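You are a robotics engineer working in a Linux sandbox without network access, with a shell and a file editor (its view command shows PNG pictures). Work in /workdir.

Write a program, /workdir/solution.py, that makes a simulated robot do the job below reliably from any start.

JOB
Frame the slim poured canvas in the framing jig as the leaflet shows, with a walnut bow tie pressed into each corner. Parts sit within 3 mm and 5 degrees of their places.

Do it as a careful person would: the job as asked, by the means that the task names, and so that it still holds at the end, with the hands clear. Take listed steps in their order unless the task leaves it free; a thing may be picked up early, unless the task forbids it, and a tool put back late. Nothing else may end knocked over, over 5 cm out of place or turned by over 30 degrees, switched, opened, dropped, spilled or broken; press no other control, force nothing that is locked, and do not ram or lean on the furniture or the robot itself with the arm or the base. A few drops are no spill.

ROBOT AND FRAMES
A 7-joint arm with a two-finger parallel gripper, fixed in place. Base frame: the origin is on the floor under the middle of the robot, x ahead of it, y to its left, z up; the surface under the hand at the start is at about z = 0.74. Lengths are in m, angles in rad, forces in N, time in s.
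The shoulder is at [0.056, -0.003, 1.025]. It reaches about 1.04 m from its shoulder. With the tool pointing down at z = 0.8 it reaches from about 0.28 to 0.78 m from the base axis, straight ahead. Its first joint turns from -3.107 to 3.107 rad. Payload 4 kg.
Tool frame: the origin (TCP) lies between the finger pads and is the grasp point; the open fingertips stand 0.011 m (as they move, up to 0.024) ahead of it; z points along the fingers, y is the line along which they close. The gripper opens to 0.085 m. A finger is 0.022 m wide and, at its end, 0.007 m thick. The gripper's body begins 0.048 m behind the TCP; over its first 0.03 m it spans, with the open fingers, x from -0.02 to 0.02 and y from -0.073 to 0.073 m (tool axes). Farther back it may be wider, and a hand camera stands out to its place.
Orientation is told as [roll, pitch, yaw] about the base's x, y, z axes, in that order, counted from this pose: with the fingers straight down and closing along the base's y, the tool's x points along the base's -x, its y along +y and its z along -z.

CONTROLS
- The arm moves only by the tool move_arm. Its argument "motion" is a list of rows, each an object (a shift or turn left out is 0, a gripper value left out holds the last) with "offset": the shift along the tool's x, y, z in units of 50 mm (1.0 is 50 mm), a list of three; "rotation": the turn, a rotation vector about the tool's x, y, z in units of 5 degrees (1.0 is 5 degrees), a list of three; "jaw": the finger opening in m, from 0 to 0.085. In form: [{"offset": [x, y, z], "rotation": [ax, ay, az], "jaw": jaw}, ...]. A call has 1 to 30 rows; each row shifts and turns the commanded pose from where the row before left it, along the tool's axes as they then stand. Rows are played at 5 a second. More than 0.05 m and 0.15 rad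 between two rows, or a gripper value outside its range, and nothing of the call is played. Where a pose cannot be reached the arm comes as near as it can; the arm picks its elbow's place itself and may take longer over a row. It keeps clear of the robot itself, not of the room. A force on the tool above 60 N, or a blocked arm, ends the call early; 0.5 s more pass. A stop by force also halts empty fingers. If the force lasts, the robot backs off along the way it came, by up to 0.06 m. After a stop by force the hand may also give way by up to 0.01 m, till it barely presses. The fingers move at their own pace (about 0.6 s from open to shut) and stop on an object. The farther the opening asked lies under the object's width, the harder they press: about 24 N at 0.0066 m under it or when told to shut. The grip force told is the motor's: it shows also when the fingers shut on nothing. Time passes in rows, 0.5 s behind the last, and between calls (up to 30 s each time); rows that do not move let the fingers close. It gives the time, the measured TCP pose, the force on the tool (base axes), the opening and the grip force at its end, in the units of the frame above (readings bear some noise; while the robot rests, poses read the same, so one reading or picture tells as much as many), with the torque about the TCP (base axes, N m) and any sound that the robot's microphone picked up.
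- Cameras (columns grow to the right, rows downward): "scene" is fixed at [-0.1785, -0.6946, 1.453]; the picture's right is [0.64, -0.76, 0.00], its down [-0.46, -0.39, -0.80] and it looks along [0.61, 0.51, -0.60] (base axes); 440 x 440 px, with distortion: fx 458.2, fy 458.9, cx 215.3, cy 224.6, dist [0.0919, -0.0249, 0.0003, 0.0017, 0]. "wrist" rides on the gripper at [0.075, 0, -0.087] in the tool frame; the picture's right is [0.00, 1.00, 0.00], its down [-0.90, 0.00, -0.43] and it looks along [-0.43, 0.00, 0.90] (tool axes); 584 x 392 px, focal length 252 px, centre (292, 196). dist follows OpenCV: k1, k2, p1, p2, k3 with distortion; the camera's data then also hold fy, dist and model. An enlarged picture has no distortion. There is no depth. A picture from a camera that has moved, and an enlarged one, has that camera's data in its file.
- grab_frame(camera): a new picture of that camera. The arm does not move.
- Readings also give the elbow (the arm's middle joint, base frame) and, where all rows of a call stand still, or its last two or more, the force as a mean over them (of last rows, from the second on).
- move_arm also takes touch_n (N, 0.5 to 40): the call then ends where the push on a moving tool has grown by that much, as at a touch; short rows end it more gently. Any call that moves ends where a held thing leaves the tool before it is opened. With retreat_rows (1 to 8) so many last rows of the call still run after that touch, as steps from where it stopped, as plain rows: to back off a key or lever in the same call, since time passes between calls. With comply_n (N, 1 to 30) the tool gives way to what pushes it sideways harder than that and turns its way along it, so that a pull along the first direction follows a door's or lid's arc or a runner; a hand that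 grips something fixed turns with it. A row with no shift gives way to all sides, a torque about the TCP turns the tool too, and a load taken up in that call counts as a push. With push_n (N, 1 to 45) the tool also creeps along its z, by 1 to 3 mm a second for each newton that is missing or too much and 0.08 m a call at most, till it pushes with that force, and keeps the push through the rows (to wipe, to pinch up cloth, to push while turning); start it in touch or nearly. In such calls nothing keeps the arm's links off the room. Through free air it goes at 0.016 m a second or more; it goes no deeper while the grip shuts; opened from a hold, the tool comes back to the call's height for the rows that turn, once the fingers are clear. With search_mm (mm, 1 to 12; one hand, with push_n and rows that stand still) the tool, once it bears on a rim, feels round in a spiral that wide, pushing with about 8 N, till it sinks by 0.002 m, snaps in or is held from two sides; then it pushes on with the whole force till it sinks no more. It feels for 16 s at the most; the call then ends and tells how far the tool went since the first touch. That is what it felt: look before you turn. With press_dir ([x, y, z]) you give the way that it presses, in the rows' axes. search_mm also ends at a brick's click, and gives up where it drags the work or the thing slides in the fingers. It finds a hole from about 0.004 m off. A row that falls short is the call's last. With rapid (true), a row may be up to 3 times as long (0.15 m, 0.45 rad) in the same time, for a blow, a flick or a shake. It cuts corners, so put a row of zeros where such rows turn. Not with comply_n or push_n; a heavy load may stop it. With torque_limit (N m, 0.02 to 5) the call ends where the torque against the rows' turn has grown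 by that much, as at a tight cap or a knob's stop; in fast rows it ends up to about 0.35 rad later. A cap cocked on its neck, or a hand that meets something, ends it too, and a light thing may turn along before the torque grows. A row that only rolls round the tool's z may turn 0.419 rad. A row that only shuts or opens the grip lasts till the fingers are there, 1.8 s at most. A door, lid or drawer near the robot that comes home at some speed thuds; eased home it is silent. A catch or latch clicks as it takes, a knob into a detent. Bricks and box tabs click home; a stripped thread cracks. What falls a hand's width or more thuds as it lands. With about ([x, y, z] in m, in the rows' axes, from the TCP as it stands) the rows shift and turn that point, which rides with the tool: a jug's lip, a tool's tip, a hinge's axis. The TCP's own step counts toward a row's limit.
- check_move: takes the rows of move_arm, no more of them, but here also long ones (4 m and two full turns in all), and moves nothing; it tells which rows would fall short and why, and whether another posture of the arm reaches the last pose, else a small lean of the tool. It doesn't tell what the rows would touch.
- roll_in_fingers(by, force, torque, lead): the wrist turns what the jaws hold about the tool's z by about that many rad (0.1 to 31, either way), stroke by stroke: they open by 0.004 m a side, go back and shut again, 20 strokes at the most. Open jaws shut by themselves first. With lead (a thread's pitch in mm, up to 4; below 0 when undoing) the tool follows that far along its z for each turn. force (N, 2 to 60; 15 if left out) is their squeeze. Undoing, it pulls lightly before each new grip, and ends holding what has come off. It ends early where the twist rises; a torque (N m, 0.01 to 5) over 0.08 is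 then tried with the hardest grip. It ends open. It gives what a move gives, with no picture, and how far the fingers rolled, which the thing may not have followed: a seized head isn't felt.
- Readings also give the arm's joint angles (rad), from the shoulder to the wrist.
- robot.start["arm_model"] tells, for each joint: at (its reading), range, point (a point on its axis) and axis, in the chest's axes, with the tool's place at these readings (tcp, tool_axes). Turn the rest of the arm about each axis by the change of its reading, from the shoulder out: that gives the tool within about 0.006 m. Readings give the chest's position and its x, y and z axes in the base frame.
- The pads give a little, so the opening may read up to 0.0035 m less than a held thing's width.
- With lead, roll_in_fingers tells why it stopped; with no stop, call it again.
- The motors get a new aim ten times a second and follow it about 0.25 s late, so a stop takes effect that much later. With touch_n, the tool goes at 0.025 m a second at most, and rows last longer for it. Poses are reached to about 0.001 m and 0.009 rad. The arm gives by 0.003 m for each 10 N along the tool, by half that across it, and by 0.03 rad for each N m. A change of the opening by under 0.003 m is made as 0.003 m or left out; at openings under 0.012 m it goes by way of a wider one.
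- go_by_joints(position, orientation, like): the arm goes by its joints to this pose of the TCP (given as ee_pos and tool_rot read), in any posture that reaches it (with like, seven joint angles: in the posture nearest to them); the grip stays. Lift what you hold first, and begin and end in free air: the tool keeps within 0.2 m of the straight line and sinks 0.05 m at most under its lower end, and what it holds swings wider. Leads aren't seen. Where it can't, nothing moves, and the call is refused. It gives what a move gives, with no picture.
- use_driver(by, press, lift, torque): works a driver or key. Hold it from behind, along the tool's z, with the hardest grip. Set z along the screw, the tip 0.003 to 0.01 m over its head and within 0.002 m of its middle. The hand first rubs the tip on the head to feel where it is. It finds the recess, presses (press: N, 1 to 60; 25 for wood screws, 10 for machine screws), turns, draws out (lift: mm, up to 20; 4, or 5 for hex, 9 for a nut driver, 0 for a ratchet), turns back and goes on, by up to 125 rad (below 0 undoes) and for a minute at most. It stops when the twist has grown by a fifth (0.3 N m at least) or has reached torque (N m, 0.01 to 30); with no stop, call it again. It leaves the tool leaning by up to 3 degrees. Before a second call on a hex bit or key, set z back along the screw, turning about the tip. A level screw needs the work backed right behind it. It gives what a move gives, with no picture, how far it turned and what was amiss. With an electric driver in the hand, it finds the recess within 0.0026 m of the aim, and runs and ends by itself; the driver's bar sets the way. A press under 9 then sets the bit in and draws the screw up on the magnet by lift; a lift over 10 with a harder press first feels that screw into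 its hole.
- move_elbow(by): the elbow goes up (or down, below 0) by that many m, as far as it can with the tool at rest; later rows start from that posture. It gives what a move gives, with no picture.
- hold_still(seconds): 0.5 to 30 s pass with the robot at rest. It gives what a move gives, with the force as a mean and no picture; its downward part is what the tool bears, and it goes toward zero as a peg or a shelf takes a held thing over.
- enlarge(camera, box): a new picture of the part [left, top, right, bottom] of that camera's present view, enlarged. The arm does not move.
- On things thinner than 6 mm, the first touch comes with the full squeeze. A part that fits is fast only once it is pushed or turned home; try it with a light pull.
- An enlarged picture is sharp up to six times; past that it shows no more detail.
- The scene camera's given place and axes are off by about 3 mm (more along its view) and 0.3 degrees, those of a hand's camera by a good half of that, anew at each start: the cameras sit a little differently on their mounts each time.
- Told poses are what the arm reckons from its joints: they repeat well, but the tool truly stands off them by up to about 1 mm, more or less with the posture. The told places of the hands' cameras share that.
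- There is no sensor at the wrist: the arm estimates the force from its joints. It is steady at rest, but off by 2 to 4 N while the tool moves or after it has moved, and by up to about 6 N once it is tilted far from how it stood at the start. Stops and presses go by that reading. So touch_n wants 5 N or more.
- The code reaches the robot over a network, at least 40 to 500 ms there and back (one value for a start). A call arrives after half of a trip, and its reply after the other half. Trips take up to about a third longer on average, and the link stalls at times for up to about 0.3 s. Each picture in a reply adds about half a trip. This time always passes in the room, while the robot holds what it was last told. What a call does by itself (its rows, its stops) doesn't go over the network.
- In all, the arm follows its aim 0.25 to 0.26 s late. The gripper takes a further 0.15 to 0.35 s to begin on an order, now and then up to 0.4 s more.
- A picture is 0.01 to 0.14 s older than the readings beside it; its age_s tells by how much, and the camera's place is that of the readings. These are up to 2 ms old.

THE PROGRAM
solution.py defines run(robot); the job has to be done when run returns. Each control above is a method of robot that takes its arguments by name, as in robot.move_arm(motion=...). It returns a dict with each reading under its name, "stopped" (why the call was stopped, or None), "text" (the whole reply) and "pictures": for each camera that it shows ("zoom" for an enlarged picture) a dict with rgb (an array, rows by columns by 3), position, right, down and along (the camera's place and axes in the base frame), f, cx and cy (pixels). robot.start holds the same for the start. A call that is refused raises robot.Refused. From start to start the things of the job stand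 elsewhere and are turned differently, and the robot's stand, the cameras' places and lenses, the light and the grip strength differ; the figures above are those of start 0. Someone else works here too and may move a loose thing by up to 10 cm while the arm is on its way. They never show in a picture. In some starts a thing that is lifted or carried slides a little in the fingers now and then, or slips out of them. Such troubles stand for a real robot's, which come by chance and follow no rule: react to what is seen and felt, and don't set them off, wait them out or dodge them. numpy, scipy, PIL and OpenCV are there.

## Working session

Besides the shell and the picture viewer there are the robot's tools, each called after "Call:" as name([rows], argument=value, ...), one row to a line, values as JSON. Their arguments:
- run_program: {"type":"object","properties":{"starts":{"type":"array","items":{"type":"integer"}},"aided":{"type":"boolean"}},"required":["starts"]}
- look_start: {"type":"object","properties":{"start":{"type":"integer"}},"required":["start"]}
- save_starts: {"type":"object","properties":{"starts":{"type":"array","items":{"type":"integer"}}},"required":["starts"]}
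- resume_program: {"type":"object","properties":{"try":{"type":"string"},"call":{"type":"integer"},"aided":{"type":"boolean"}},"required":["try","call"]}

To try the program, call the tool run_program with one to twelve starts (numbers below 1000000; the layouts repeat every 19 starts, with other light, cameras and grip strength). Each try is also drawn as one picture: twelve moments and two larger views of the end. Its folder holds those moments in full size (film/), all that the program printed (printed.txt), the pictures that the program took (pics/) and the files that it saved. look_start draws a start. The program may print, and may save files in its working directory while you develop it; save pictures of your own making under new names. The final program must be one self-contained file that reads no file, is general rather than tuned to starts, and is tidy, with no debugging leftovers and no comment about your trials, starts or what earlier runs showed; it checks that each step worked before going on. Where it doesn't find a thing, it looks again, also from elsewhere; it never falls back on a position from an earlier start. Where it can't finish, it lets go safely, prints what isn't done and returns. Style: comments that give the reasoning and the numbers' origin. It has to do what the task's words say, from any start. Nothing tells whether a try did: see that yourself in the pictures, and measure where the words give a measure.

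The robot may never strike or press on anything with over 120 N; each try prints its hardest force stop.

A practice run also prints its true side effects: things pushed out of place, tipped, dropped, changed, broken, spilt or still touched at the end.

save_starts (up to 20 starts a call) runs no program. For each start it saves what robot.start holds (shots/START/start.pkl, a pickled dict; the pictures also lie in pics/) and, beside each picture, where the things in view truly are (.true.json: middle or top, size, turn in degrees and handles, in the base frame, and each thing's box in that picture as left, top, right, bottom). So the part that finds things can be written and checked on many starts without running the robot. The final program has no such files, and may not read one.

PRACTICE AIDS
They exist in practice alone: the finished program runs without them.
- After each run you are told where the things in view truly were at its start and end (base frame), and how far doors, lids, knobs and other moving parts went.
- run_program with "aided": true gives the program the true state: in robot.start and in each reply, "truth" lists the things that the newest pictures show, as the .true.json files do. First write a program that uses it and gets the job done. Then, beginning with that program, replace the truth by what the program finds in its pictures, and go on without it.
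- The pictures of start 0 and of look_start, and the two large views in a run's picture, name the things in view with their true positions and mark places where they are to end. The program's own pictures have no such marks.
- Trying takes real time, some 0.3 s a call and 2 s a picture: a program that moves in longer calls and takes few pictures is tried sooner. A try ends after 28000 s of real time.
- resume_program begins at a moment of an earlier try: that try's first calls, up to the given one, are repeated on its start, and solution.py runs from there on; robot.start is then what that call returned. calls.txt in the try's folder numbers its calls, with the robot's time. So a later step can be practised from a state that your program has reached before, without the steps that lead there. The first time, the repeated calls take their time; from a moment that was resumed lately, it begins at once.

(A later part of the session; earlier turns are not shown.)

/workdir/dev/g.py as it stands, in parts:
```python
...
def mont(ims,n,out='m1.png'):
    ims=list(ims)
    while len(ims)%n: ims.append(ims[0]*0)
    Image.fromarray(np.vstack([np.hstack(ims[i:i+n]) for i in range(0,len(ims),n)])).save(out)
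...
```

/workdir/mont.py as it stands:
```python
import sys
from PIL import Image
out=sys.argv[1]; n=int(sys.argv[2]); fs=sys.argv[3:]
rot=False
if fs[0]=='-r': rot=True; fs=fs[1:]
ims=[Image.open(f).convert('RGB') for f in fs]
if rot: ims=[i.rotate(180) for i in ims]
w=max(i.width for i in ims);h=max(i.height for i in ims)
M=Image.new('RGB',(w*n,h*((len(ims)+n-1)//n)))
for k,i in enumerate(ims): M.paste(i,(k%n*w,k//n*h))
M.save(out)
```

View /workdir/m1.png

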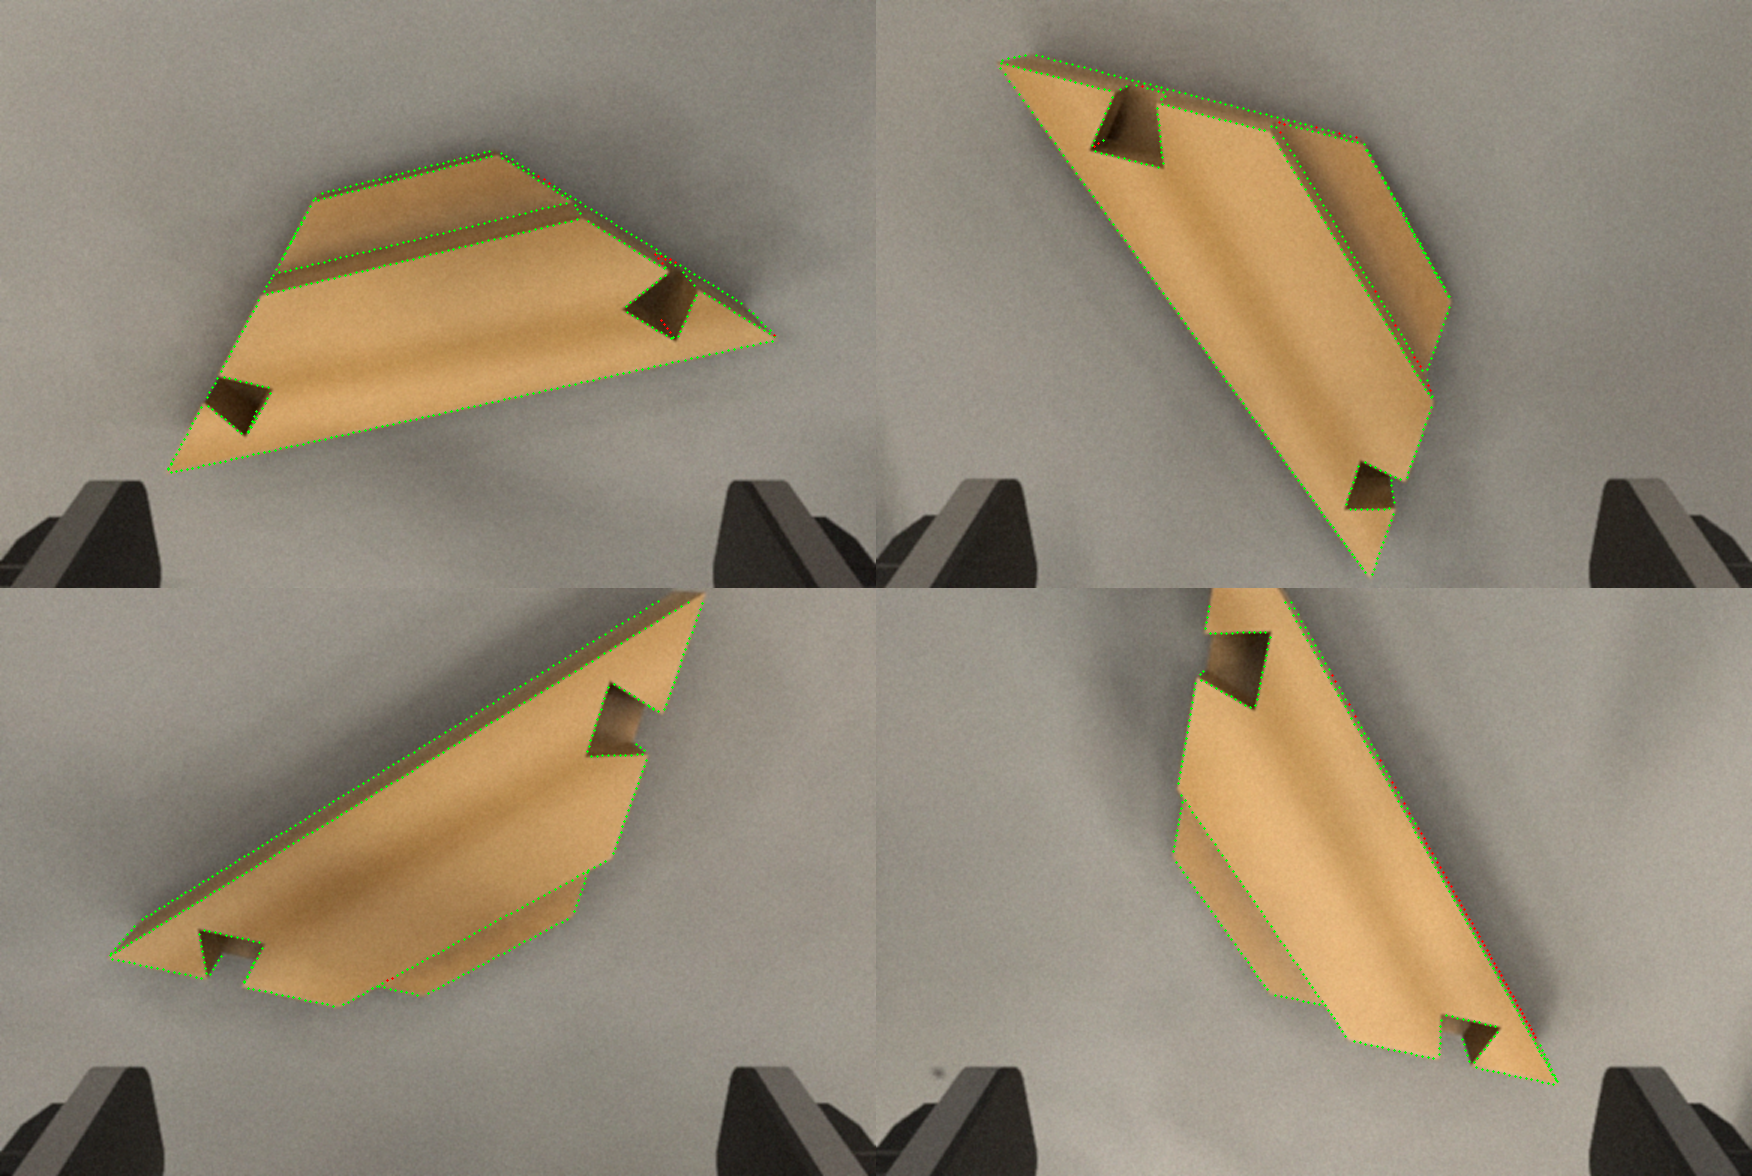

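View /workdir/m2.png

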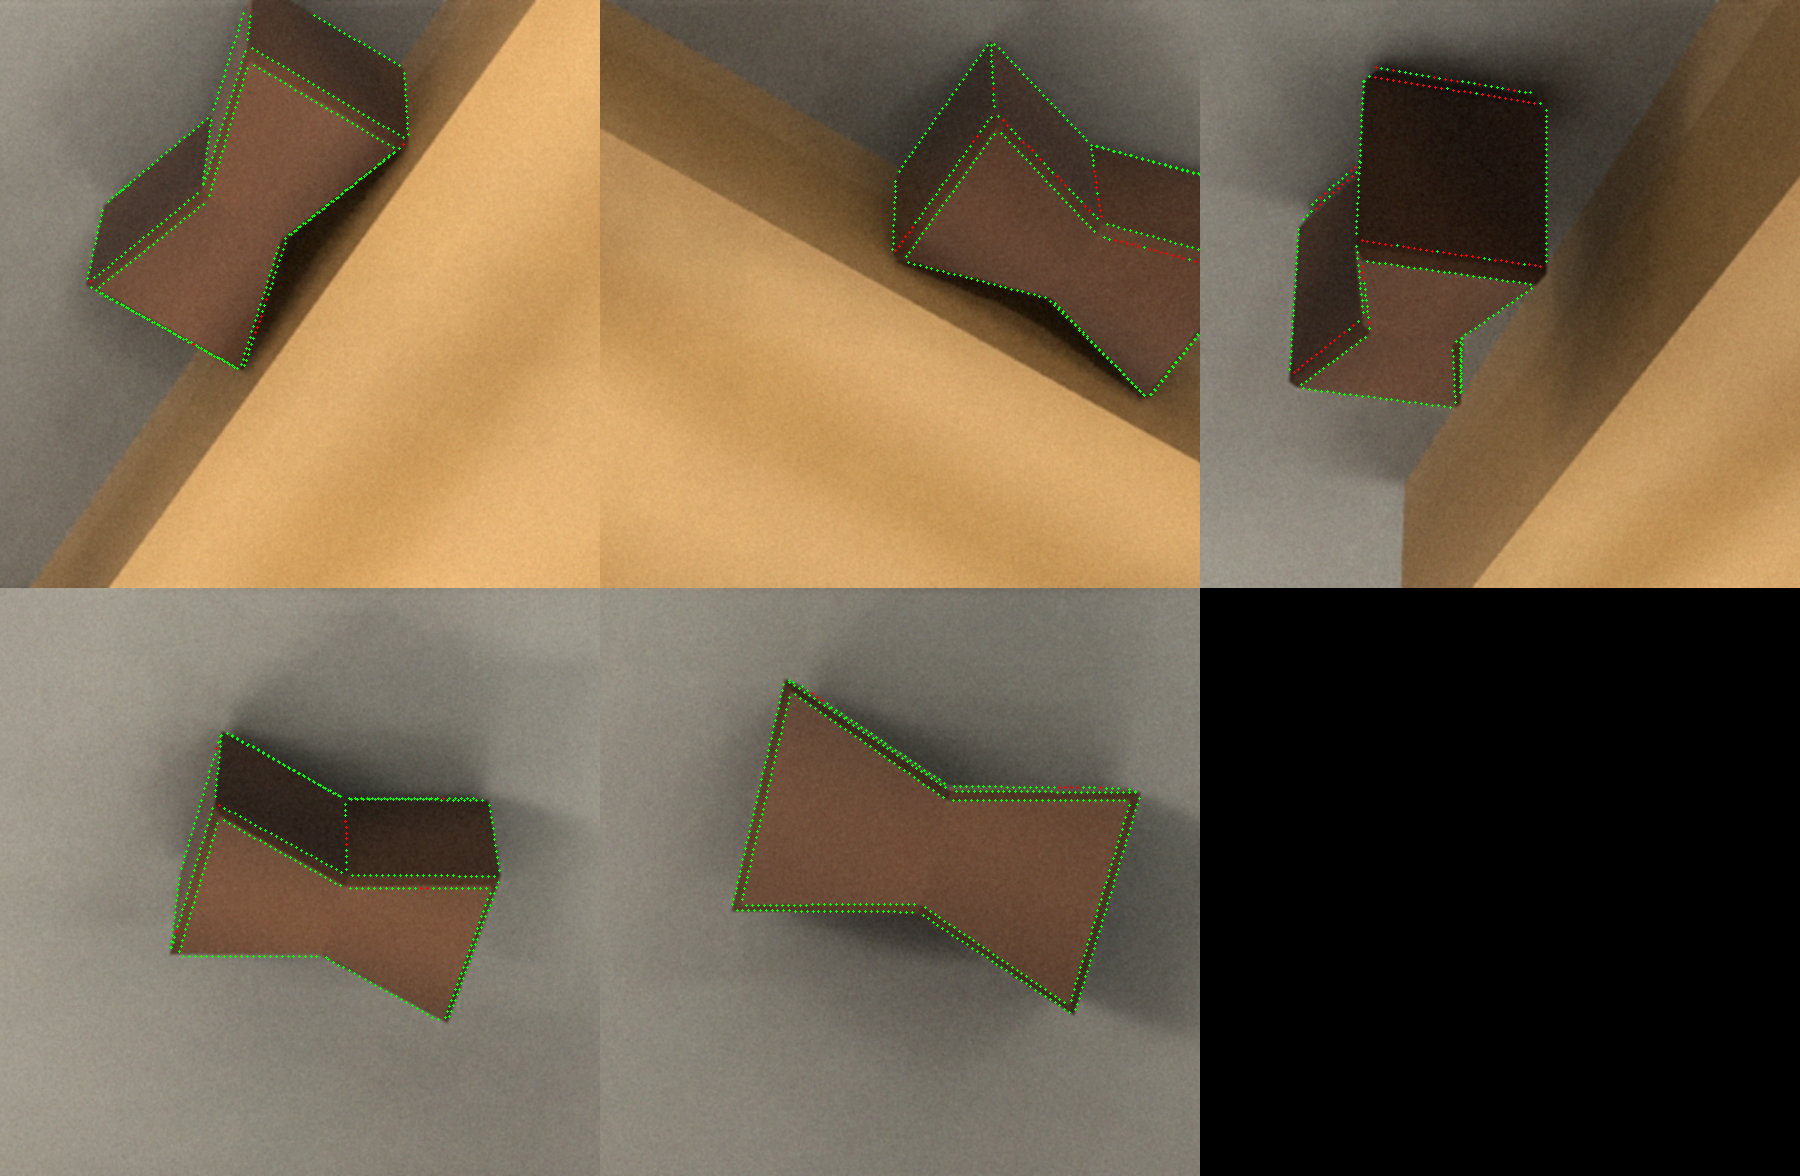

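```bash
cd /workdir
cat > solution.py <<'E'
import numpy as np, pickle
from scipy.spatial.transform import Rotation as Rot
R0=np.diag([-1.,1,-1])
def mat(q):
    T=np.eye(4); T[:3,:3]=Rot.from_rotvec([q[4],q[5],0]).as_matrix()@Rot.from_rotvec([0,0,q[3]]).as_matrix()@R0; T[:3,3]=q[:3]; return T
class Arm:
    def __init__(s,robot):
        s.r=robot; st=robot.start; p=np.array(st['ee_pos']); az=np.arctan2(p[1],p[0]-.06); y=st['tool_rot'][2]
        y+=2*np.pi*round((st['joint angles'][6]+az+np.pi-y)/(2*np.pi)); s.q=np.r_[p,y,0,0]
    def go(s,q,step=.04,jaw=None,**k):
        q=np.array(q,float); n=int(max(1,np.ceil(np.linalg.norm(q[:3]-s.q[:3])/step),np.ceil(np.linalg.norm(q[3:]-s.q[3:])/.14)))
        Ts=[mat(s.q+(q-s.q)*i/n) for i in range(n+1)]; rows=[]
        for a,b in zip(Ts,Ts[1:]):
            d=np.linalg.inv(a)@b; rows.append({'offset':list(d[:3,3]/.05),'rotation':list(Rot.from_matrix(d[:3,:3]).as_rotvec()/np.radians(5))})
            if jaw is not None: rows[-1]['jaw']=jaw
        for i in range(0,n,30): r=s.r.move_arm(motion=rows[i:i+30],**k)
        s.q=q
        if r['stopped']: s.q[:3]=r['ee_pos']
        print(q.round(4),r['time_s'],r['ee_pos'],r['tool_rot'],r['force'],r['grip_width'],r['joint angles'],r['stopped']); return r
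def run(robot):
    a=Arm(robot); log=[]
    az0=np.arctan2(a.q[1],a.q[0]); rel=np.pi/2 if a.q[3]-az0<np.pi else 1.5*np.pi
    azs=np.radians(np.arange(-60,61,15))
    if az0>0: azs=azs[::-1]
    a.go(np.r_[a.q[:2],1.08,a.q[3:]])
    for az in azs:
        a.go([.56*np.cos(az),.56*np.sin(az),1.08,az+rel,0,0]); log.append(robot.grab_frame(camera='wrist')['pictures']['wrist'])
    pickle.dump(log,open('survey.pkl','wb'))
    if abs(robot.start['ee_pos'][0]-.325)>.001 or abs(robot.start['ee_pos'][1]+.3253)>.001: return
    log=[]
    a.go([.36,-.02,.9,np.pi/2+.87,0,0])
    a.go([.30,0.0,.80,np.pi+.7,0,0])
    sc=robot.start['pictures']['scene']; d=np.array([.3,0,.9])-sc['position']; u=sc['cx']+sc['f']*d@sc['right']/(d@sc['along']); v=sc['cy']+sc['f']*d@sc['down']/(d@sc['along'])
    box=[max(0,int(u-65)),int(v-65),max(0,int(u-65))+130,int(v+65)]
    for w in (.085,.066,.054,.044,.032,.02,.012,0):
        r=a.go(a.q,jaw=w); r=robot.hold_still(seconds=.5)
        log.append(('w',r,robot.grab_frame(camera='wrist')['pictures']['wrist'],robot.enlarge(camera='wrist',box=[162,200,422,375])['pictures']['zoom']))
        if w in(.085,.032): log.append(('s',r,robot.enlarge(camera='scene',box=box)['pictures']['zoom']))
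    a.go([.30,0.0,.80,np.pi/2+.7,0,0]); r=robot.hold_still(seconds=.5); log.append(('s',r,robot.enlarge(camera='scene',box=box)['pictures']['zoom']))
    for w in (0,.032,.06,.085):
        a.go([.30,0,.772,np.pi/2+.7,0,0],jaw=w); robot.hold_still(seconds=.5)
        r=a.go([.30,0,.74,np.pi/2+.7,0,0],step=.002,touch_n=6); print(r['text']); r=robot.hold_still(seconds=1); print(w,r['ee_pos'],r['force'])
    a.go([.30,0,.85,np.pi/2+.7,0,0])
    pickle.dump(log,open('grip.pkl','wb'))
E
```

```text
(no output)
```

Call:
run_program(starts=[0])

```text
start 0: the program ran to its end; ended at 96 s after 75 calls; force stops 0; side effects: none; picture: runs/007_start0/film.png
truly, at the start (base frame, m): long frame bar middle [0.417, 0.209, 0.749], turned -39.0 degrees; short frame bar middle [0.346, -0.338, 0.749], turned -150.0 degrees; long frame bar middle [0.564, 0.214, 0.749], turned -89.0 degrees; short frame bar middle [0.35, -0.171, 0.749], turned 121.0 degrees; walnut bow tie middle [0.359, -0.551, 0.747], turned 46.0 degrees; walnut bow tie middle [0.483, -0.378, 0.747], turned -106.0 degrees; walnut bow tie middle [0.434, -0.508, 0.747], turned 2.0 degrees; walnut bow tie middle [0.524, -0.459, 0.747], turned 69.0 degrees; slim poured canvas middle [0.662, 0.223, 0.75], turned -111.0 degrees
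truly, at the end (base frame, m): long frame bar middle [0.417, 0.209, 0.749], turned -39.0 degrees; short frame bar middle [0.346, -0.338, 0.749], turned -150.0 degrees; long frame bar middle [0.564, 0.214, 0.749], turned -89.0 degrees; short frame bar middle [0.35, -0.171, 0.749], turned 121.0 degrees; walnut bow tie middle [0.359, -0.551, 0.747], turned 46.0 degrees; walnut bow tie middle [0.483, -0.378, 0.747], turned -106.0 degrees; walnut bow tie middle [0.434, -0.508, 0.747], turned 2.0 degrees; walnut bow tie middle [0.524, -0.459, 0.747], turned 69.0 degrees; slim poured canvas middle [0.662, 0.223, 0.75], turned -111.0 degrees
s the tool got
0.032 [0.2998, -0.0004, 0.7634] [-0.8, 0.2, 1.0]
[0.3    0.     0.772  2.2708 0.     0.    ] 79.9 [0.3001, 0.0002, 0.772] [0.0, 0.002, 2.273] [0.4, 0.4, -0.4] 0.0601 [-0.024, 0.503, -0.026, 2.52, 0.122, 0.119, -0.991] None
[0.3002 0.     0.759  2.2708 0.     0.    ] 83.9 [0.3002, 0.0, 0.759] [0.0, 0.002, 2.273] [-1.7, 0.0, -0.6] 0.0601 [-0.012, 0.555, -0.01, 2.529, 0.122, 0.058, -0.99] stopped in row 9: the force on the tool changed by as much as was asked; the commanded pose now lies on the row's line, as far along as the tool got
time_s: 83.9
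ee_pos: [0.3002, 0.0, 0.759]
tool_rot: [0.0, 0.002, 2.273]
force: [-1.7, 0.0, -0.6]
wrist_torque: [0.04, -0.56, 0.2]
grip_width: 0.0601
grip_force: 0.0
joint angles: [-0.012, 0.555, -0.01, 2.529, 0.122, 0.058, -0.99]
elbow: [0.282, -0.008, 1.382]
joints allow a turn about the tool's z of: [2.967, -5.411]
chest position: [-0.0002, -0.0001, 1.0247]
chest axes: [[1.0, 0.0, 0.0], [0.0, 1.0, 0.0], [0.0, 0.0, 1.0]]
stopped in row 9: the force on the tool changed by as much as was asked; the commanded pose now lies on the row's line, as far along as the tool got
0.06 [0.3001, 0.0001, 0.759] [-1.6, 0.3, -1.1]
[0.3    0.     0.772  2.2708 0.     0.    ] 87.3 [0.2998, 0.0005, 0.7724] [0.0, 0.002, 2.273] [0.1, 1.0, -1.7] 0.085 [-0.023, 0.503, -0.026, 2.52, 0.117, 0.119, -0.986] None
[3.0010e-01 1.1000e-03 7.5100e-01 2.2708e+00 0.0000e+00 0.0000e+00] 92.2 [0.3001, 0.0011, 0.751] [0.0, 0.002, 2.273] [0.5, 1.1, 1.6] 0.0853 [-0.002, 0.588, -0.002, 2.532, 0.117, 0.019, -0.986] stopped in row 13: the force on the tool changed by as much as was asked; the commanded pose now lies on the row's line, as far along as the tool got
time_s: 92.2
ee_pos: [0.3001, 0.0011, 0.751]
tool_rot: [0.0, 0.002, 2.273]
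force: [0.5, 1.1, 1.6]
wrist_torque: [-0.02, -0.11, 0.12]
grip_width: 0.0853
grip_force: 0.5
joint angles: [-0.002, 0.588, -0.002, 2.532, 0.117, 0.019, -0.986]
elbow: [0.2941, -0.0058, 1.3752]
joints allow a turn about the tool's z of: [2.793, -5.411]
chest position: [-0.0002, -0.0001, 1.0247]
chest axes: [[1.0, 0.0, 0.0], [0.0, 1.0, 0.0], [0.0, 0.0, 1.0]]
stopped in row 13: the force on the tool changed by as much as was asked; the commanded pose now lies on the row's line, as far along as the tool got
0.085 [0.3, 0.0011, 0.751] [0.4, 1.2, 1.7]
[0.3    0.     0.85   2.2708 0.     0.    ] 95.5 [0.2998, -0.0007, 0.8501] [-0.001, 0.004, 2.273] [-1.3, -0.4, -1.9] 0.085 [-0.152, 0.222, -0.171, 2.428, 0.084, 0.494, -0.956] None
```

```bash
cd /workdir; grep -E '^(0|0\.032|0\.06|0\.085) \[' runs/007_start0/printed.txt; head -12 runs/007_start0/printed.txt | cut -c1-220; python3 - <<'E'
import sys; sys.path.insert(0,'dev')
from g import *
G=pickle.load(open('runs/007_start0/grip.pkl','rb'))
br=lambda a:(255*(a/255.)**.55).astype('u1')
mont([br(g[3]['rgb']) for g in G if g[0]=='w'][::2]+[br(G[6][2]['rgb']) if G[6][0]=='w' else br(G[5][2]['rgb']),br(G[-2][2]['rgb'])],3,'m1.png')
mont([br(g[2]['rgb']) for g in G if g[0]=='s'],3,'m2.png')
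print([(g[0],g[1]['grip_width']) for g in G])
E
```

```text
0 [0.2999, -0.0003, 0.7643] [-1.0, 0.6, 1.2]
0.032 [0.2998, -0.0004, 0.7634] [-0.8, 0.2, 1.0]
0.06 [0.3001, 0.0001, 0.759] [-1.6, 0.3, -1.1]
0.085 [0.3, 0.0011, 0.751] [0.4, 1.2, 1.7]
[ 0.325  -0.3253  1.08    0.      0.      0.    ] 0.9 [0.325, -0.3253, 1.0801] [0.0, 0.0, 0.0] [-0.2, 0.2, -0.8] 0.0853 [-0.881, 0.258, 0.012, 1.445, -0.003, 1.436, -2.248] None
[ 0.28   -0.485   1.08    0.5236  0.      0.    ] 2.8 [0.2802, -0.485, 1.0801] [0.0, -0.004, 0.525] [0.0, -0.6, -1.6] 0.0853 [-1.143, 0.546, 0.012, 1.009, -0.01, 1.588, -1.463] None
[ 0.396  -0.396   1.08    0.7854  0.      0.    ] 5.0 [0.3967, -0.3951, 1.0806] [-0.003, 0.005, 0.787] [-1.0, -1.2, -0.9] 0.0853 [-0.915, 0.508, -0.091, 1.073, 0.049, 1.559, -1.52] None
[ 0.485  -0.28    1.08    1.0472  0.      0.    ] 7.2 [0.4849, -0.2796, 1.0803] [-0.004, 0.003, 1.047] [-1.7, 0.1, -0.4] 0.0853 [-0.693, 0.489, -0.202, 1.114, 0.098, 1.545, -1.581] None
[ 0.5409 -0.1449  1.08    1.309   0.      0.    ] 9.4 [0.541, -0.1447, 1.0797] [-0.002, 0.004, 1.309] [-0.1, -0.3, -0.2] 0.0853 [-0.44, 0.48, -0.264, 1.14, 0.124, 1.536, -1.632] None
[0.56   0.     1.08   1.5708 0.     0.    ] 11.7 [0.5599, 0.0008, 1.0799] [-0.001, 0.005, 1.567] [0.2, -0.5, 0.6] 0.0853 [-0.202, 0.483, -0.365, 1.147, 0.173, 1.539, -1.703] None
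[0.5409 0.1449 1.08   1.8326 0.     0.    ] 13.8 [0.5413, 0.1452, 1.0801] [0.0, 0.005, 1.833] [-0.7, 0.1, 0.1] 0.0853 [0.045, 0.504, -0.454, 1.129, 0.218, 1.553, -1.763] None
[0.485  0.28   1.08   2.0944 0.     0.    ] 16.7 [0.4851, 0.2794, 1.0796] [0.0, 0.002, 2.091] [-0.8, 0.2, 0.6] 0.0853 [0.297, 0.534, -0.536, 1.103, 0.265, 1.567, -1.822] None
[0.396  0.396  1.08   2.3562 0.     0.    ] 18.9 [0.3955, 0.3956, 1.0801] [0.002, 0.003, 2.354] [-0.4, 0.0, -0.8] 0.0853 [0.579, 0.571, -0.578, 1.054, 0.302, 1.597, -1.861] None
[0.28  0.485 1.08  2.618 0.    0.   ] 21.1 [0.2799, 0.4844, 1.0792] [-0.002, 0.007, 2.62] [0.8, -1.7, 0.0] 0.0853 [0.852, 0.616, -0.637, 1.0, 0.358, 1.623, -1.897] None
[ 0.36   -0.02    0.9     2.4408  0.      0.    ] 25.3 [0.3601, -0.0214, 0.8993] [0.003, 0.002, 2.44] [0.1, 0.6, -0.2] 0.0853 [-0.415, 0.229, -0.403, 2.169, 0.134, 0.764, -0.777] None
[0.3    0.     0.8    3.8416 0.     0.    ] 28.5 [0.2999, -0.0008, 0.7995] [0.0, 0.002, -2.44] [1.2, 1.0, 1.3] 0.0853 [-0.394, 0.449, -0.496, 2.484, 0.695, 0.328, -0.024] None
[('w', 0.0853), ('s', 0.0853), ('w', 0.0659), ('w', 0.054), ('w', 0.0439), ('w', 0.032), ('s', 0.032), ('w', 0.0202), ('w', 0.0119), ('w', 0.0), ('s', 0.0)]
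```

View /workdir/m1.png

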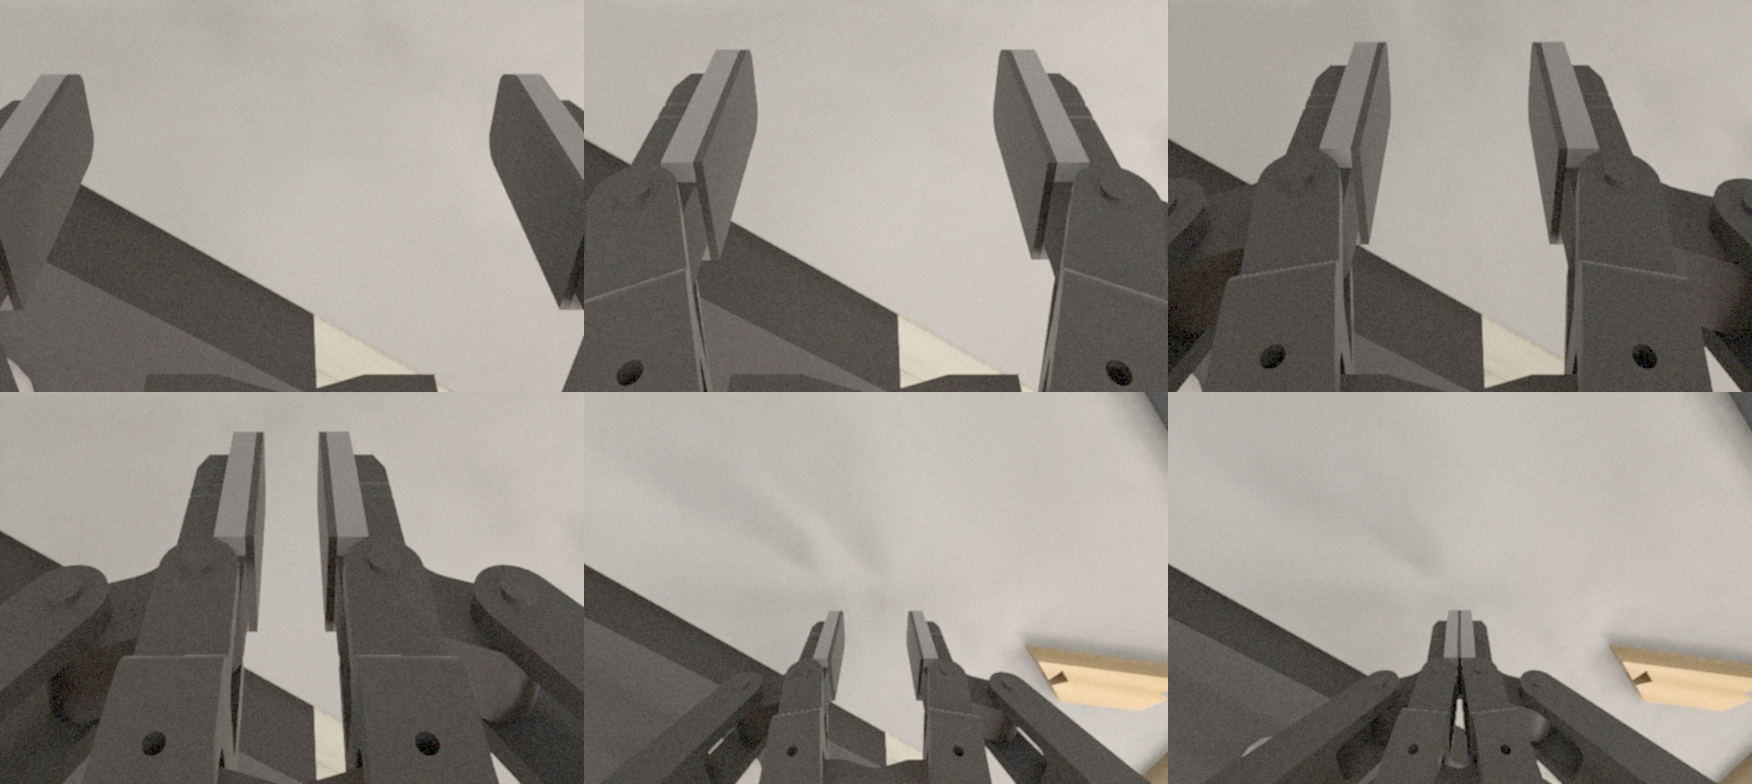

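View /workdir/m2.png

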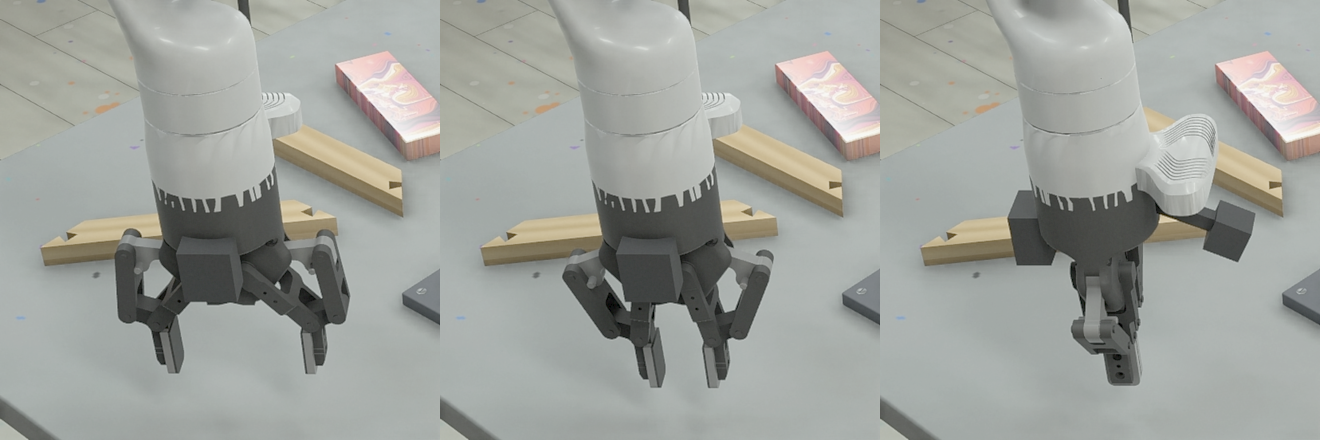

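```bash
cd /workdir
python3 - <<'E'
s=open('solution.py').read()
s=s[:s.index("    if abs(robot.start['ee_pos'][0]-.325)")]
s=s.replace("        print(q.round(4),r['time_s'],r['ee_pos'],r['tool_rot'],r['force'],r['grip_width'],r['joint angles'],r['stopped']); return r","        if r['stopped']: print(r['stopped'])\n        return r")
open('solution.py','w').write(s)
E
```

```text
(no output)
```

Call:
run_program(starts=[1,2,3,4,5,6,7,8,9,10,11,12])

```text
start 1: the program ran to its end; ended at 20 s after 19 calls; force stops 0; side effects: none; picture: runs/008_start1/film.png
truly, at the start (base frame, m): long frame bar middle [0.389, 0.461, 0.749], turned -96.0 degrees; short frame bar middle [0.362, 0.051, 0.749], turned -8.0 degrees; long frame bar middle [0.516, 0.491, 0.749], turned -84.0 degrees; short frame bar middle [0.539, -0.081, 0.749], turned 90.0 degrees; walnut bow tie middle [0.762, -0.2, 0.747], turned 113.0 degrees; walnut bow tie middle [0.69, -0.017, 0.747], turned -171.0 degrees; walnut bow tie middle [0.585, -0.185, 0.747], turned -50.0 degrees; walnut bow tie middle [0.321, -0.109, 0.747], turned -13.0 degrees; slim poured canvas middle [0.632, 0.452, 0.75], turned 60.0 degrees
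truly, at the end (base frame, m): long frame bar middle [0.389, 0.461, 0.749], turned -96.0 degrees; short frame bar middle [0.362, 0.051, 0.749], turned -8.0 degrees; long frame bar middle [0.516, 0.491, 0.749], turned -84.0 degrees; short frame bar middle [0.539, -0.081, 0.749], turned 90.0 degrees; walnut bow tie middle [0.762, -0.2, 0.747], turned 113.0 degrees; walnut bow tie middle [0.69, -0.017, 0.747], turned -171.0 degrees; walnut bow tie middle [0.585, -0.185, 0.747], turned -50.0 degrees; walnut bow tie middle [0.321, -0.109, 0.747], turned -13.0 degrees; slim poured canvas middle [0.632, 0.452, 0.75], turned 60.0 degrees; comb tine middle [0.563, -0.406, 0.773], turned -90.0 degrees; comb tine middle [0.565, -0.366, 0.773], turned -90.0 degrees; comb tine middle [0.566, -0.326, 0.773], turned -90.0 degrees; comb spine middle [0.575, -0.485, 0.764], turned 1.0 degrees; tine holder middle [0.565, -0.365, 0.754], turned -92.0 degrees

start 2: the program ran to its end; ended at 22 s after 19 calls; force stops 0; side effects: none; picture: runs/008_start2/film.png
truly, at the start (base frame, m): long frame bar middle [0.351, 0.425, 0.749], turned 131.0 degrees; short frame bar middle [0.335, 0.163, 0.749], turned -101.0 degrees; long frame bar middle [0.565, 0.532, 0.749], turned 89.0 degrees; short frame bar middle [0.547, -0.18, 0.749], turned -81.0 degrees; walnut bow tie middle [0.465, -0.168, 0.747], turned 81.0 degrees; walnut bow tie middle [0.435, -0.259, 0.747], turned 151.0 degrees; walnut bow tie middle [0.68, -0.273, 0.747], turned -134.0 degrees; walnut bow tie middle [0.685, -0.097, 0.747], turned -87.0 degrees; slim poured canvas middle [0.737, 0.467, 0.75], turned 152.0 degrees
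truly, at the end (base frame, m): long frame bar middle [0.351, 0.425, 0.749], turned 131.0 degrees; short frame bar middle [0.335, 0.163, 0.749], turned -101.0 degrees; long frame bar middle [0.565, 0.532, 0.749], turned 89.0 degrees; short frame bar middle [0.547, -0.18, 0.749], turned -81.0 degrees; slim poured canvas middle [0.737, 0.467, 0.75], turned 152.0 degrees; comb spine middle [0.575, -0.485, 0.764], turned 1.0 degrees; tine holder middle [0.565, -0.365, 0.754], turned -92.0 degrees

start 3: the program ran to its end; ended at 20 s after 19 calls; force stops 0; side effects: none; picture: runs/008_start3/film.png
truly, at the start (base frame, m): long frame bar middle [0.378, 0.082, 0.749], turned 178.0 degrees; short frame bar middle [0.412, -0.274, 0.749], turned -36.0 degrees; long frame bar middle [0.555, 0.159, 0.749], turned -91.0 degrees; short frame bar middle [0.419, -0.442, 0.749], turned -104.0 degrees; walnut bow tie middle [0.62, -0.671, 0.747], turned -102.0 degrees; walnut bow tie middle [0.565, -0.359, 0.747], turned -133.0 degrees; walnut bow tie middle [0.673, -0.162, 0.747], turned 120.0 degrees; walnut bow tie middle [0.601, -0.41, 0.747], turned 66.0 degrees; slim poured canvas middle [0.68, 0.086, 0.75], turned 89.0 degrees
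truly, at the end (base frame, m): long frame bar middle [0.378, 0.082, 0.749], turned 178.0 degrees; short frame bar middle [0.412, -0.274, 0.749], turned -36.0 degrees; long frame bar middle [0.555, 0.159, 0.749], turned -91.0 degrees; short frame bar middle [0.419, -0.442, 0.749], turned -104.0 degrees; walnut bow tie middle [0.62, -0.671, 0.747], turned -102.0 degrees; walnut bow tie middle [0.565, -0.359, 0.747], turned -133.0 degrees; walnut bow tie middle [0.673, -0.162, 0.747], turned 120.0 degrees; walnut bow tie middle [0.601, -0.41, 0.747], turned 66.0 degrees; slim poured canvas middle [0.68, 0.086, 0.75], turned 89.0 degrees

start 4: the program ran to its end; ended at 24 s after 19 calls; force stops 0; side effects: none; picture: runs/008_start4/film.png
truly, at the start (base frame, m): long frame bar middle [0.371, 0.21, 0.749], turned -129.0 degrees; short frame bar middle [0.452, 0.002, 0.749], turned -100.0 degrees; long frame bar middle [0.522, 0.247, 0.749], turned -87.0 degrees; short frame bar middle [0.616, -0.278, 0.749], turned -135.0 degrees; walnut bow tie middle [0.444, -0.344, 0.747], turned -58.0 degrees; walnut bow tie middle [0.728, -0.413, 0.747], turned 133.0 degrees; walnut bow tie middle [0.336, -0.113, 0.747], turned 104.0 degrees; walnut bow tie middle [0.626, -0.377, 0.747], turned 144.0 degrees; slim poured canvas middle [0.81, 0.254, 0.75], turned 1.0 degrees; comb tine middle [0.616, -0.526, 0.773], turned -90.0 degrees; comb tine middle [0.615, -0.566, 0.773], turned -90.0 degrees; tine holder middle [0.615, -0.565, 0.754], turned -92.0 degrees; comb tine middle [0.613, -0.606, 0.773], turned -90.0 degrees
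truly, at the end (base frame, m): long frame bar middle [0.371, 0.21, 0.749], turned -129.0 degrees; short frame bar middle [0.452, 0.002, 0.749], turned -100.0 degrees; long frame bar middle [0.522, 0.247, 0.749], turned -87.0 degrees; short frame bar middle [0.616, -0.278, 0.749], turned -135.0 degrees; walnut bow tie middle [0.444, -0.344, 0.747], turned -58.0 degrees; walnut bow tie middle [0.728, -0.413, 0.747], turned 133.0 degrees; walnut bow tie middle [0.336, -0.113, 0.747], turned 104.0 degrees; walnut bow tie middle [0.626, -0.377, 0.747], turned 144.0 degrees; slim poured canvas middle [0.81, 0.254, 0.75], turned 1.0 degrees

start 5: the program ran to its end; ended at 20 s after 19 calls; force stops 0; side effects: none; picture: runs/008_start5/film.png
truly, at the start (base frame, m): long frame bar middle [0.388, 0.038, 0.749], turned -49.0 degrees; short frame bar middle [0.445, -0.378, 0.749], turned 143.0 degrees; long frame bar middle [0.636, 0.192, 0.749], turned -101.0 degrees; short frame bar middle [0.407, -0.195, 0.749], turned 135.0 degrees; walnut bow tie middle [0.581, -0.487, 0.747], turned -141.0 degrees; walnut bow tie middle [0.707, -0.339, 0.747], turned 141.0 degrees; walnut bow tie middle [0.534, -0.468, 0.747], turned 18.0 degrees; walnut bow tie middle [0.793, -0.471, 0.747], turned 81.0 degrees; slim poured canvas middle [0.849, 0.198, 0.75], turned -64.0 degrees
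truly, at the end (base frame, m): long frame bar middle [0.388, 0.038, 0.749], turned -49.0 degrees; short frame bar middle [0.445, -0.378, 0.749], turned 143.0 degrees; long frame bar middle [0.636, 0.192, 0.749], turned -101.0 degrees; short frame bar middle [0.407, -0.195, 0.749], turned 135.0 degrees; walnut bow tie middle [0.581, -0.487, 0.747], turned -141.0 degrees; walnut bow tie middle [0.707, -0.339, 0.747], turned 141.0 degrees; walnut bow tie middle [0.534, -0.468, 0.747], turned 18.0 degrees; walnut bow tie middle [0.793, -0.471, 0.747], turned 81.0 degrees; slim poured canvas middle [0.849, 0.198, 0.75], turned -64.0 degrees

start 6: the program ran to its end; ended at 26 s after 19 calls; force stops 0; side effects: none; picture: runs/008_start6/film.png
truly, at the start (base frame, m): long frame bar middle [0.351, 0.014, 0.749], turned 50.0 degrees; short frame bar middle [0.361, -0.309, 0.749], turned 74.0 degrees; long frame bar middle [0.584, 0.016, 0.749], turned -5.0 degrees; short frame bar middle [0.686, -0.46, 0.749], turned -88.0 degrees; walnut bow tie middle [0.616, -0.401, 0.747], turned -93.0 degrees; walnut bow tie middle [0.587, -0.592, 0.747], turned 0.0 degrees; walnut bow tie middle [0.543, -0.507, 0.747], turned -38.0 degrees; walnut bow tie middle [0.404, -0.509, 0.747], turned 135.0 degrees; slim poured canvas middle [0.561, 0.127, 0.75], turned -154.0 degrees
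truly, at the end (base frame, m): long frame bar middle [0.351, 0.014, 0.749], turned 50.0 degrees; short frame bar middle [0.361, -0.309, 0.749], turned 74.0 degrees; long frame bar middle [0.584, 0.016, 0.749], turned -5.0 degrees; short frame bar middle [0.686, -0.46, 0.749], turned -88.0 degrees; walnut bow tie middle [0.616, -0.401, 0.747], turned -93.0 degrees; walnut bow tie middle [0.587, -0.592, 0.747], turned 0.0 degrees; walnut bow tie middle [0.543, -0.507, 0.747], turned -38.0 degrees; walnut bow tie middle [0.404, -0.509, 0.747], turned 135.0 degrees

start 7: the program ran to its end; ended at 26 s after 19 calls; force stops 0; side effects: none; picture: runs/008_start7/film.png
truly, at the start (base frame, m): long frame bar middle [0.377, 0.164, 0.749], turned 147.0 degrees; short frame bar middle [0.322, -0.062, 0.749], turned 75.0 degrees; long frame bar middle [0.582, 0.247, 0.749], turned -91.0 degrees; short frame bar middle [0.5, -0.326, 0.749], turned 32.0 degrees; walnut bow tie middle [0.607, -0.396, 0.747], turned -130.0 degrees; walnut bow tie middle [0.415, -0.158, 0.747], turned -173.0 degrees; walnut bow tie middle [0.617, -0.332, 0.747], turned 31.0 degrees; walnut bow tie middle [0.673, -0.078, 0.747], turned -35.0 degrees; slim poured canvas middle [0.74, 0.221, 0.75], turned 116.0 degrees; frame leaflet middle [0.819, -0.147, 0.873], turned -90.0 degrees
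truly, at the end (base frame, m): long frame bar middle [0.377, 0.164, 0.749], turned 147.0 degrees; short frame bar middle [0.322, -0.062, 0.749], turned 75.0 degrees; long frame bar middle [0.582, 0.247, 0.749], turned -91.0 degrees; short frame bar middle [0.5, -0.326, 0.749], turned 32.0 degrees; walnut bow tie middle [0.607, -0.396, 0.747], turned -130.0 degrees; walnut bow tie middle [0.415, -0.158, 0.747], turned -173.0 degrees; walnut bow tie middle [0.617, -0.332, 0.747], turned 31.0 degrees; walnut bow tie middle [0.673, -0.078, 0.747], turned -35.0 degrees; slim poured canvas middle [0.74, 0.221, 0.75], turned 116.0 degrees; comb tine middle [0.566, -0.576, 0.773], turned -90.0 degrees; comb tine middle [0.565, -0.616, 0.773], turned -90.0 degrees; comb tine middle [0.563, -0.656, 0.773], turned -90.0 degrees

start 8: the program ran to its end; ended at 18 s after 19 calls; force stops 0; side effects: none; picture: runs/008_start8/film.png
truly, at the start (base frame, m): long frame bar middle [0.38, 0.109, 0.749], turned -112.0 degrees; short frame bar middle [0.363, -0.18, 0.749], turned 51.0 degrees; long frame bar middle [0.597, 0.216, 0.749], turned -102.0 degrees; short frame bar middle [0.406, -0.537, 0.749], turned -96.0 degrees; walnut bow tie middle [0.566, -0.385, 0.747], turned 102.0 degrees; walnut bow tie middle [0.732, -0.431, 0.747], turned -174.0 degrees; walnut bow tie middle [0.537, -0.308, 0.747], turned -1.0 degrees; walnut bow tie middle [0.62, -0.428, 0.747], turned -15.0 degrees; slim poured canvas middle [0.741, 0.217, 0.75], turned -70.0 degrees
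truly, at the end (base frame, m): long frame bar middle [0.38, 0.109, 0.749], turned -112.0 degrees; short frame bar middle [0.363, -0.18, 0.749], turned 51.0 degrees; long frame bar middle [0.597, 0.216, 0.749], turned -102.0 degrees; short frame bar middle [0.406, -0.537, 0.749], turned -96.0 degrees; walnut bow tie middle [0.566, -0.385, 0.747], turned 102.0 degrees; walnut bow tie middle [0.732, -0.431, 0.747], turned -174.0 degrees; walnut bow tie middle [0.537, -0.308, 0.747], turned -1.0 degrees; walnut bow tie middle [0.62, -0.428, 0.747], turned -15.0 degrees; slim poured canvas middle [0.741, 0.217, 0.75], turned -70.0 degrees

start 9: the program ran to its end; ended at 23 s after 19 calls; force stops 0; side effects: none; picture: runs/008_start9/film.png
truly, at the start (base frame, m): long frame bar middle [0.381, 0.184, 0.749], turned 97.0 degrees; short frame bar middle [0.754, -0.449, 0.749], turned 101.0 degrees; long frame bar middle [0.567, 0.266, 0.749], turned 61.0 degrees; short frame bar middle [0.487, -0.274, 0.749], turned -134.0 degrees; walnut bow tie middle [0.414, -0.045, 0.747], turned -96.0 degrees; walnut bow tie middle [0.73, -0.211, 0.747], turned 2.0 degrees; walnut bow tie middle [0.373, -0.051, 0.747], turned 168.0 degrees; walnut bow tie middle [0.582, -0.427, 0.747], turned -79.0 degrees; slim poured canvas middle [0.768, 0.23, 0.75], turned -15.0 degrees; frame leaflet middle [0.896, -0.053, 0.873], turned -86.0 degrees
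truly, at the end (base frame, m): short frame bar middle [0.754, -0.449, 0.749], turned 101.0 degrees; long frame bar middle [0.567, 0.266, 0.749], turned 61.0 degrees; walnut bow tie middle [0.414, -0.045, 0.747], turned -96.0 degrees; walnut bow tie middle [0.373, -0.051, 0.747], turned 168.0 degrees; walnut bow tie middle [0.582, -0.427, 0.747], turned -79.0 degrees; slim poured canvas middle [0.768, 0.23, 0.75], turned -15.0 degrees; comb tine middle [0.616, -0.526, 0.773], turned -90.0 degrees

start 10: the program ran to its end; ended at 20 s after 19 calls; force stops 0; side effects: none; picture: runs/008_start10/film.png
truly, at the start (base frame, m): long frame bar middle [0.371, 0.034, 0.749], turned -68.0 degrees; short frame bar middle [0.48, -0.046, 0.749], turned 89.0 degrees; long frame bar middle [0.538, 0.253, 0.749], turned -73.0 degrees; short frame bar middle [0.351, -0.22, 0.749], turned 170.0 degrees; walnut bow tie middle [0.563, -0.327, 0.747], turned -98.0 degrees; walnut bow tie middle [0.711, -0.404, 0.747], turned 97.0 degrees; walnut bow tie middle [0.546, -0.376, 0.747], turned 169.0 degrees; walnut bow tie middle [0.407, -0.592, 0.747], turned 16.0 degrees; slim poured canvas middle [0.789, 0.235, 0.75], turned -5.0 degrees; comb tine middle [0.616, -0.626, 0.773], turned -90.0 degrees; comb tine middle [0.615, -0.666, 0.773], turned -90.0 degrees; tine holder middle [0.615, -0.665, 0.754], turned -92.0 degrees; comb tine middle [0.613, -0.706, 0.773], turned -90.0 degrees
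truly, at the end (base frame, m): long frame bar middle [0.371, 0.034, 0.749], turned -68.0 degrees; short frame bar middle [0.48, -0.046, 0.749], turned 89.0 degrees; long frame bar middle [0.538, 0.253, 0.749], turned -73.0 degrees; short frame bar middle [0.351, -0.22, 0.749], turned 170.0 degrees; walnut bow tie middle [0.563, -0.327, 0.747], turned -98.0 degrees; walnut bow tie middle [0.711, -0.404, 0.747], turned 97.0 degrees; walnut bow tie middle [0.546, -0.376, 0.747], turned 169.0 degrees; walnut bow tie middle [0.407, -0.592, 0.747], turned 16.0 degrees; slim poured canvas middle [0.789, 0.235, 0.75], turned -5.0 degrees

start 11: the program ran to its end; ended at 17 s after 19 calls; force stops 0; side effects: none; picture: runs/008_start11/film.png
truly, at the start (base frame, m): long frame bar middle [0.491, 0.166, 0.749], turned -95.0 degrees; short frame bar middle [0.675, -0.257, 0.749], turned 175.0 degrees; long frame bar middle [0.66, 0.221, 0.749], turned -101.0 degrees; short frame bar middle [0.726, -0.506, 0.749], turned -95.0 degrees; walnut bow tie middle [0.539, -0.266, 0.747], turned 20.0 degrees; walnut bow tie middle [0.356, -0.461, 0.747], turned -81.0 degrees; walnut bow tie middle [0.585, -0.482, 0.747], turned 34.0 degrees; walnut bow tie middle [0.508, -0.405, 0.747], turned -22.0 degrees; slim poured canvas middle [0.814, 0.247, 0.75], turned 27.0 degrees; comb tine middle [0.616, -0.576, 0.773], turned -90.0 degrees
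truly, at the end (base frame, m): long frame bar middle [0.491, 0.166, 0.749], turned -95.0 degrees; short frame bar middle [0.675, -0.257, 0.749], turned 175.0 degrees; long frame bar middle [0.66, 0.221, 0.749], turned -101.0 degrees; short frame bar middle [0.726, -0.506, 0.749], turned -95.0 degrees; walnut bow tie middle [0.539, -0.266, 0.747], turned 20.0 degrees; walnut bow tie middle [0.356, -0.461, 0.747], turned -81.0 degrees; walnut bow tie middle [0.585, -0.482, 0.747], turned 34.0 degrees; walnut bow tie middle [0.508, -0.405, 0.747], turned -22.0 degrees; slim poured canvas middle [0.814, 0.247, 0.75], turned 27.0 degrees

start 12: the program ran to its end; ended at 26 s after 19 calls; force stops 0; side effects: none; picture: runs/008_start12/film.png
truly, at the start (base frame, m): long frame bar middle [0.402, 0.262, 0.749], turned 128.0 degrees; short frame bar middle [0.461, -0.324, 0.749], turned -107.0 degrees; long frame bar middle [0.547, 0.228, 0.749], turned -96.0 degrees; short frame bar middle [0.273, -0.239, 0.749], turned 99.0 degrees; walnut bow tie middle [0.644, -0.296, 0.747], turned -179.0 degrees; walnut bow tie middle [0.68, -0.149, 0.747], turned -36.0 degrees; walnut bow tie middle [0.688, -0.194, 0.747], turned -127.0 degrees; walnut bow tie middle [0.546, -0.296, 0.747], turned -102.0 degrees; slim poured canvas middle [0.736, 0.32, 0.75], turned -3.0 degrees; frame leaflet middle [0.829, -0.011, 0.873], turned -86.0 degrees
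truly, at the end (base frame, m): long frame bar middle [0.402, 0.262, 0.749], turned 128.0 degrees; short frame bar middle [0.461, -0.324, 0.749], turned -107.0 degrees; long frame bar middle [0.547, 0.228, 0.749], turned -96.0 degrees; short frame bar middle [0.273, -0.239, 0.749], turned 99.0 degrees; walnut bow tie middle [0.644, -0.296, 0.747], turned -179.0 degrees; walnut bow tie middle [0.68, -0.149, 0.747], turned -36.0 degrees; walnut bow tie middle [0.688, -0.194, 0.747], turned -127.0 degrees; walnut bow tie middle [0.546, -0.296, 0.747], turned -102.0 degrees; slim poured canvas middle [0.736, 0.32, 0.75], turned -3.0 degrees
```

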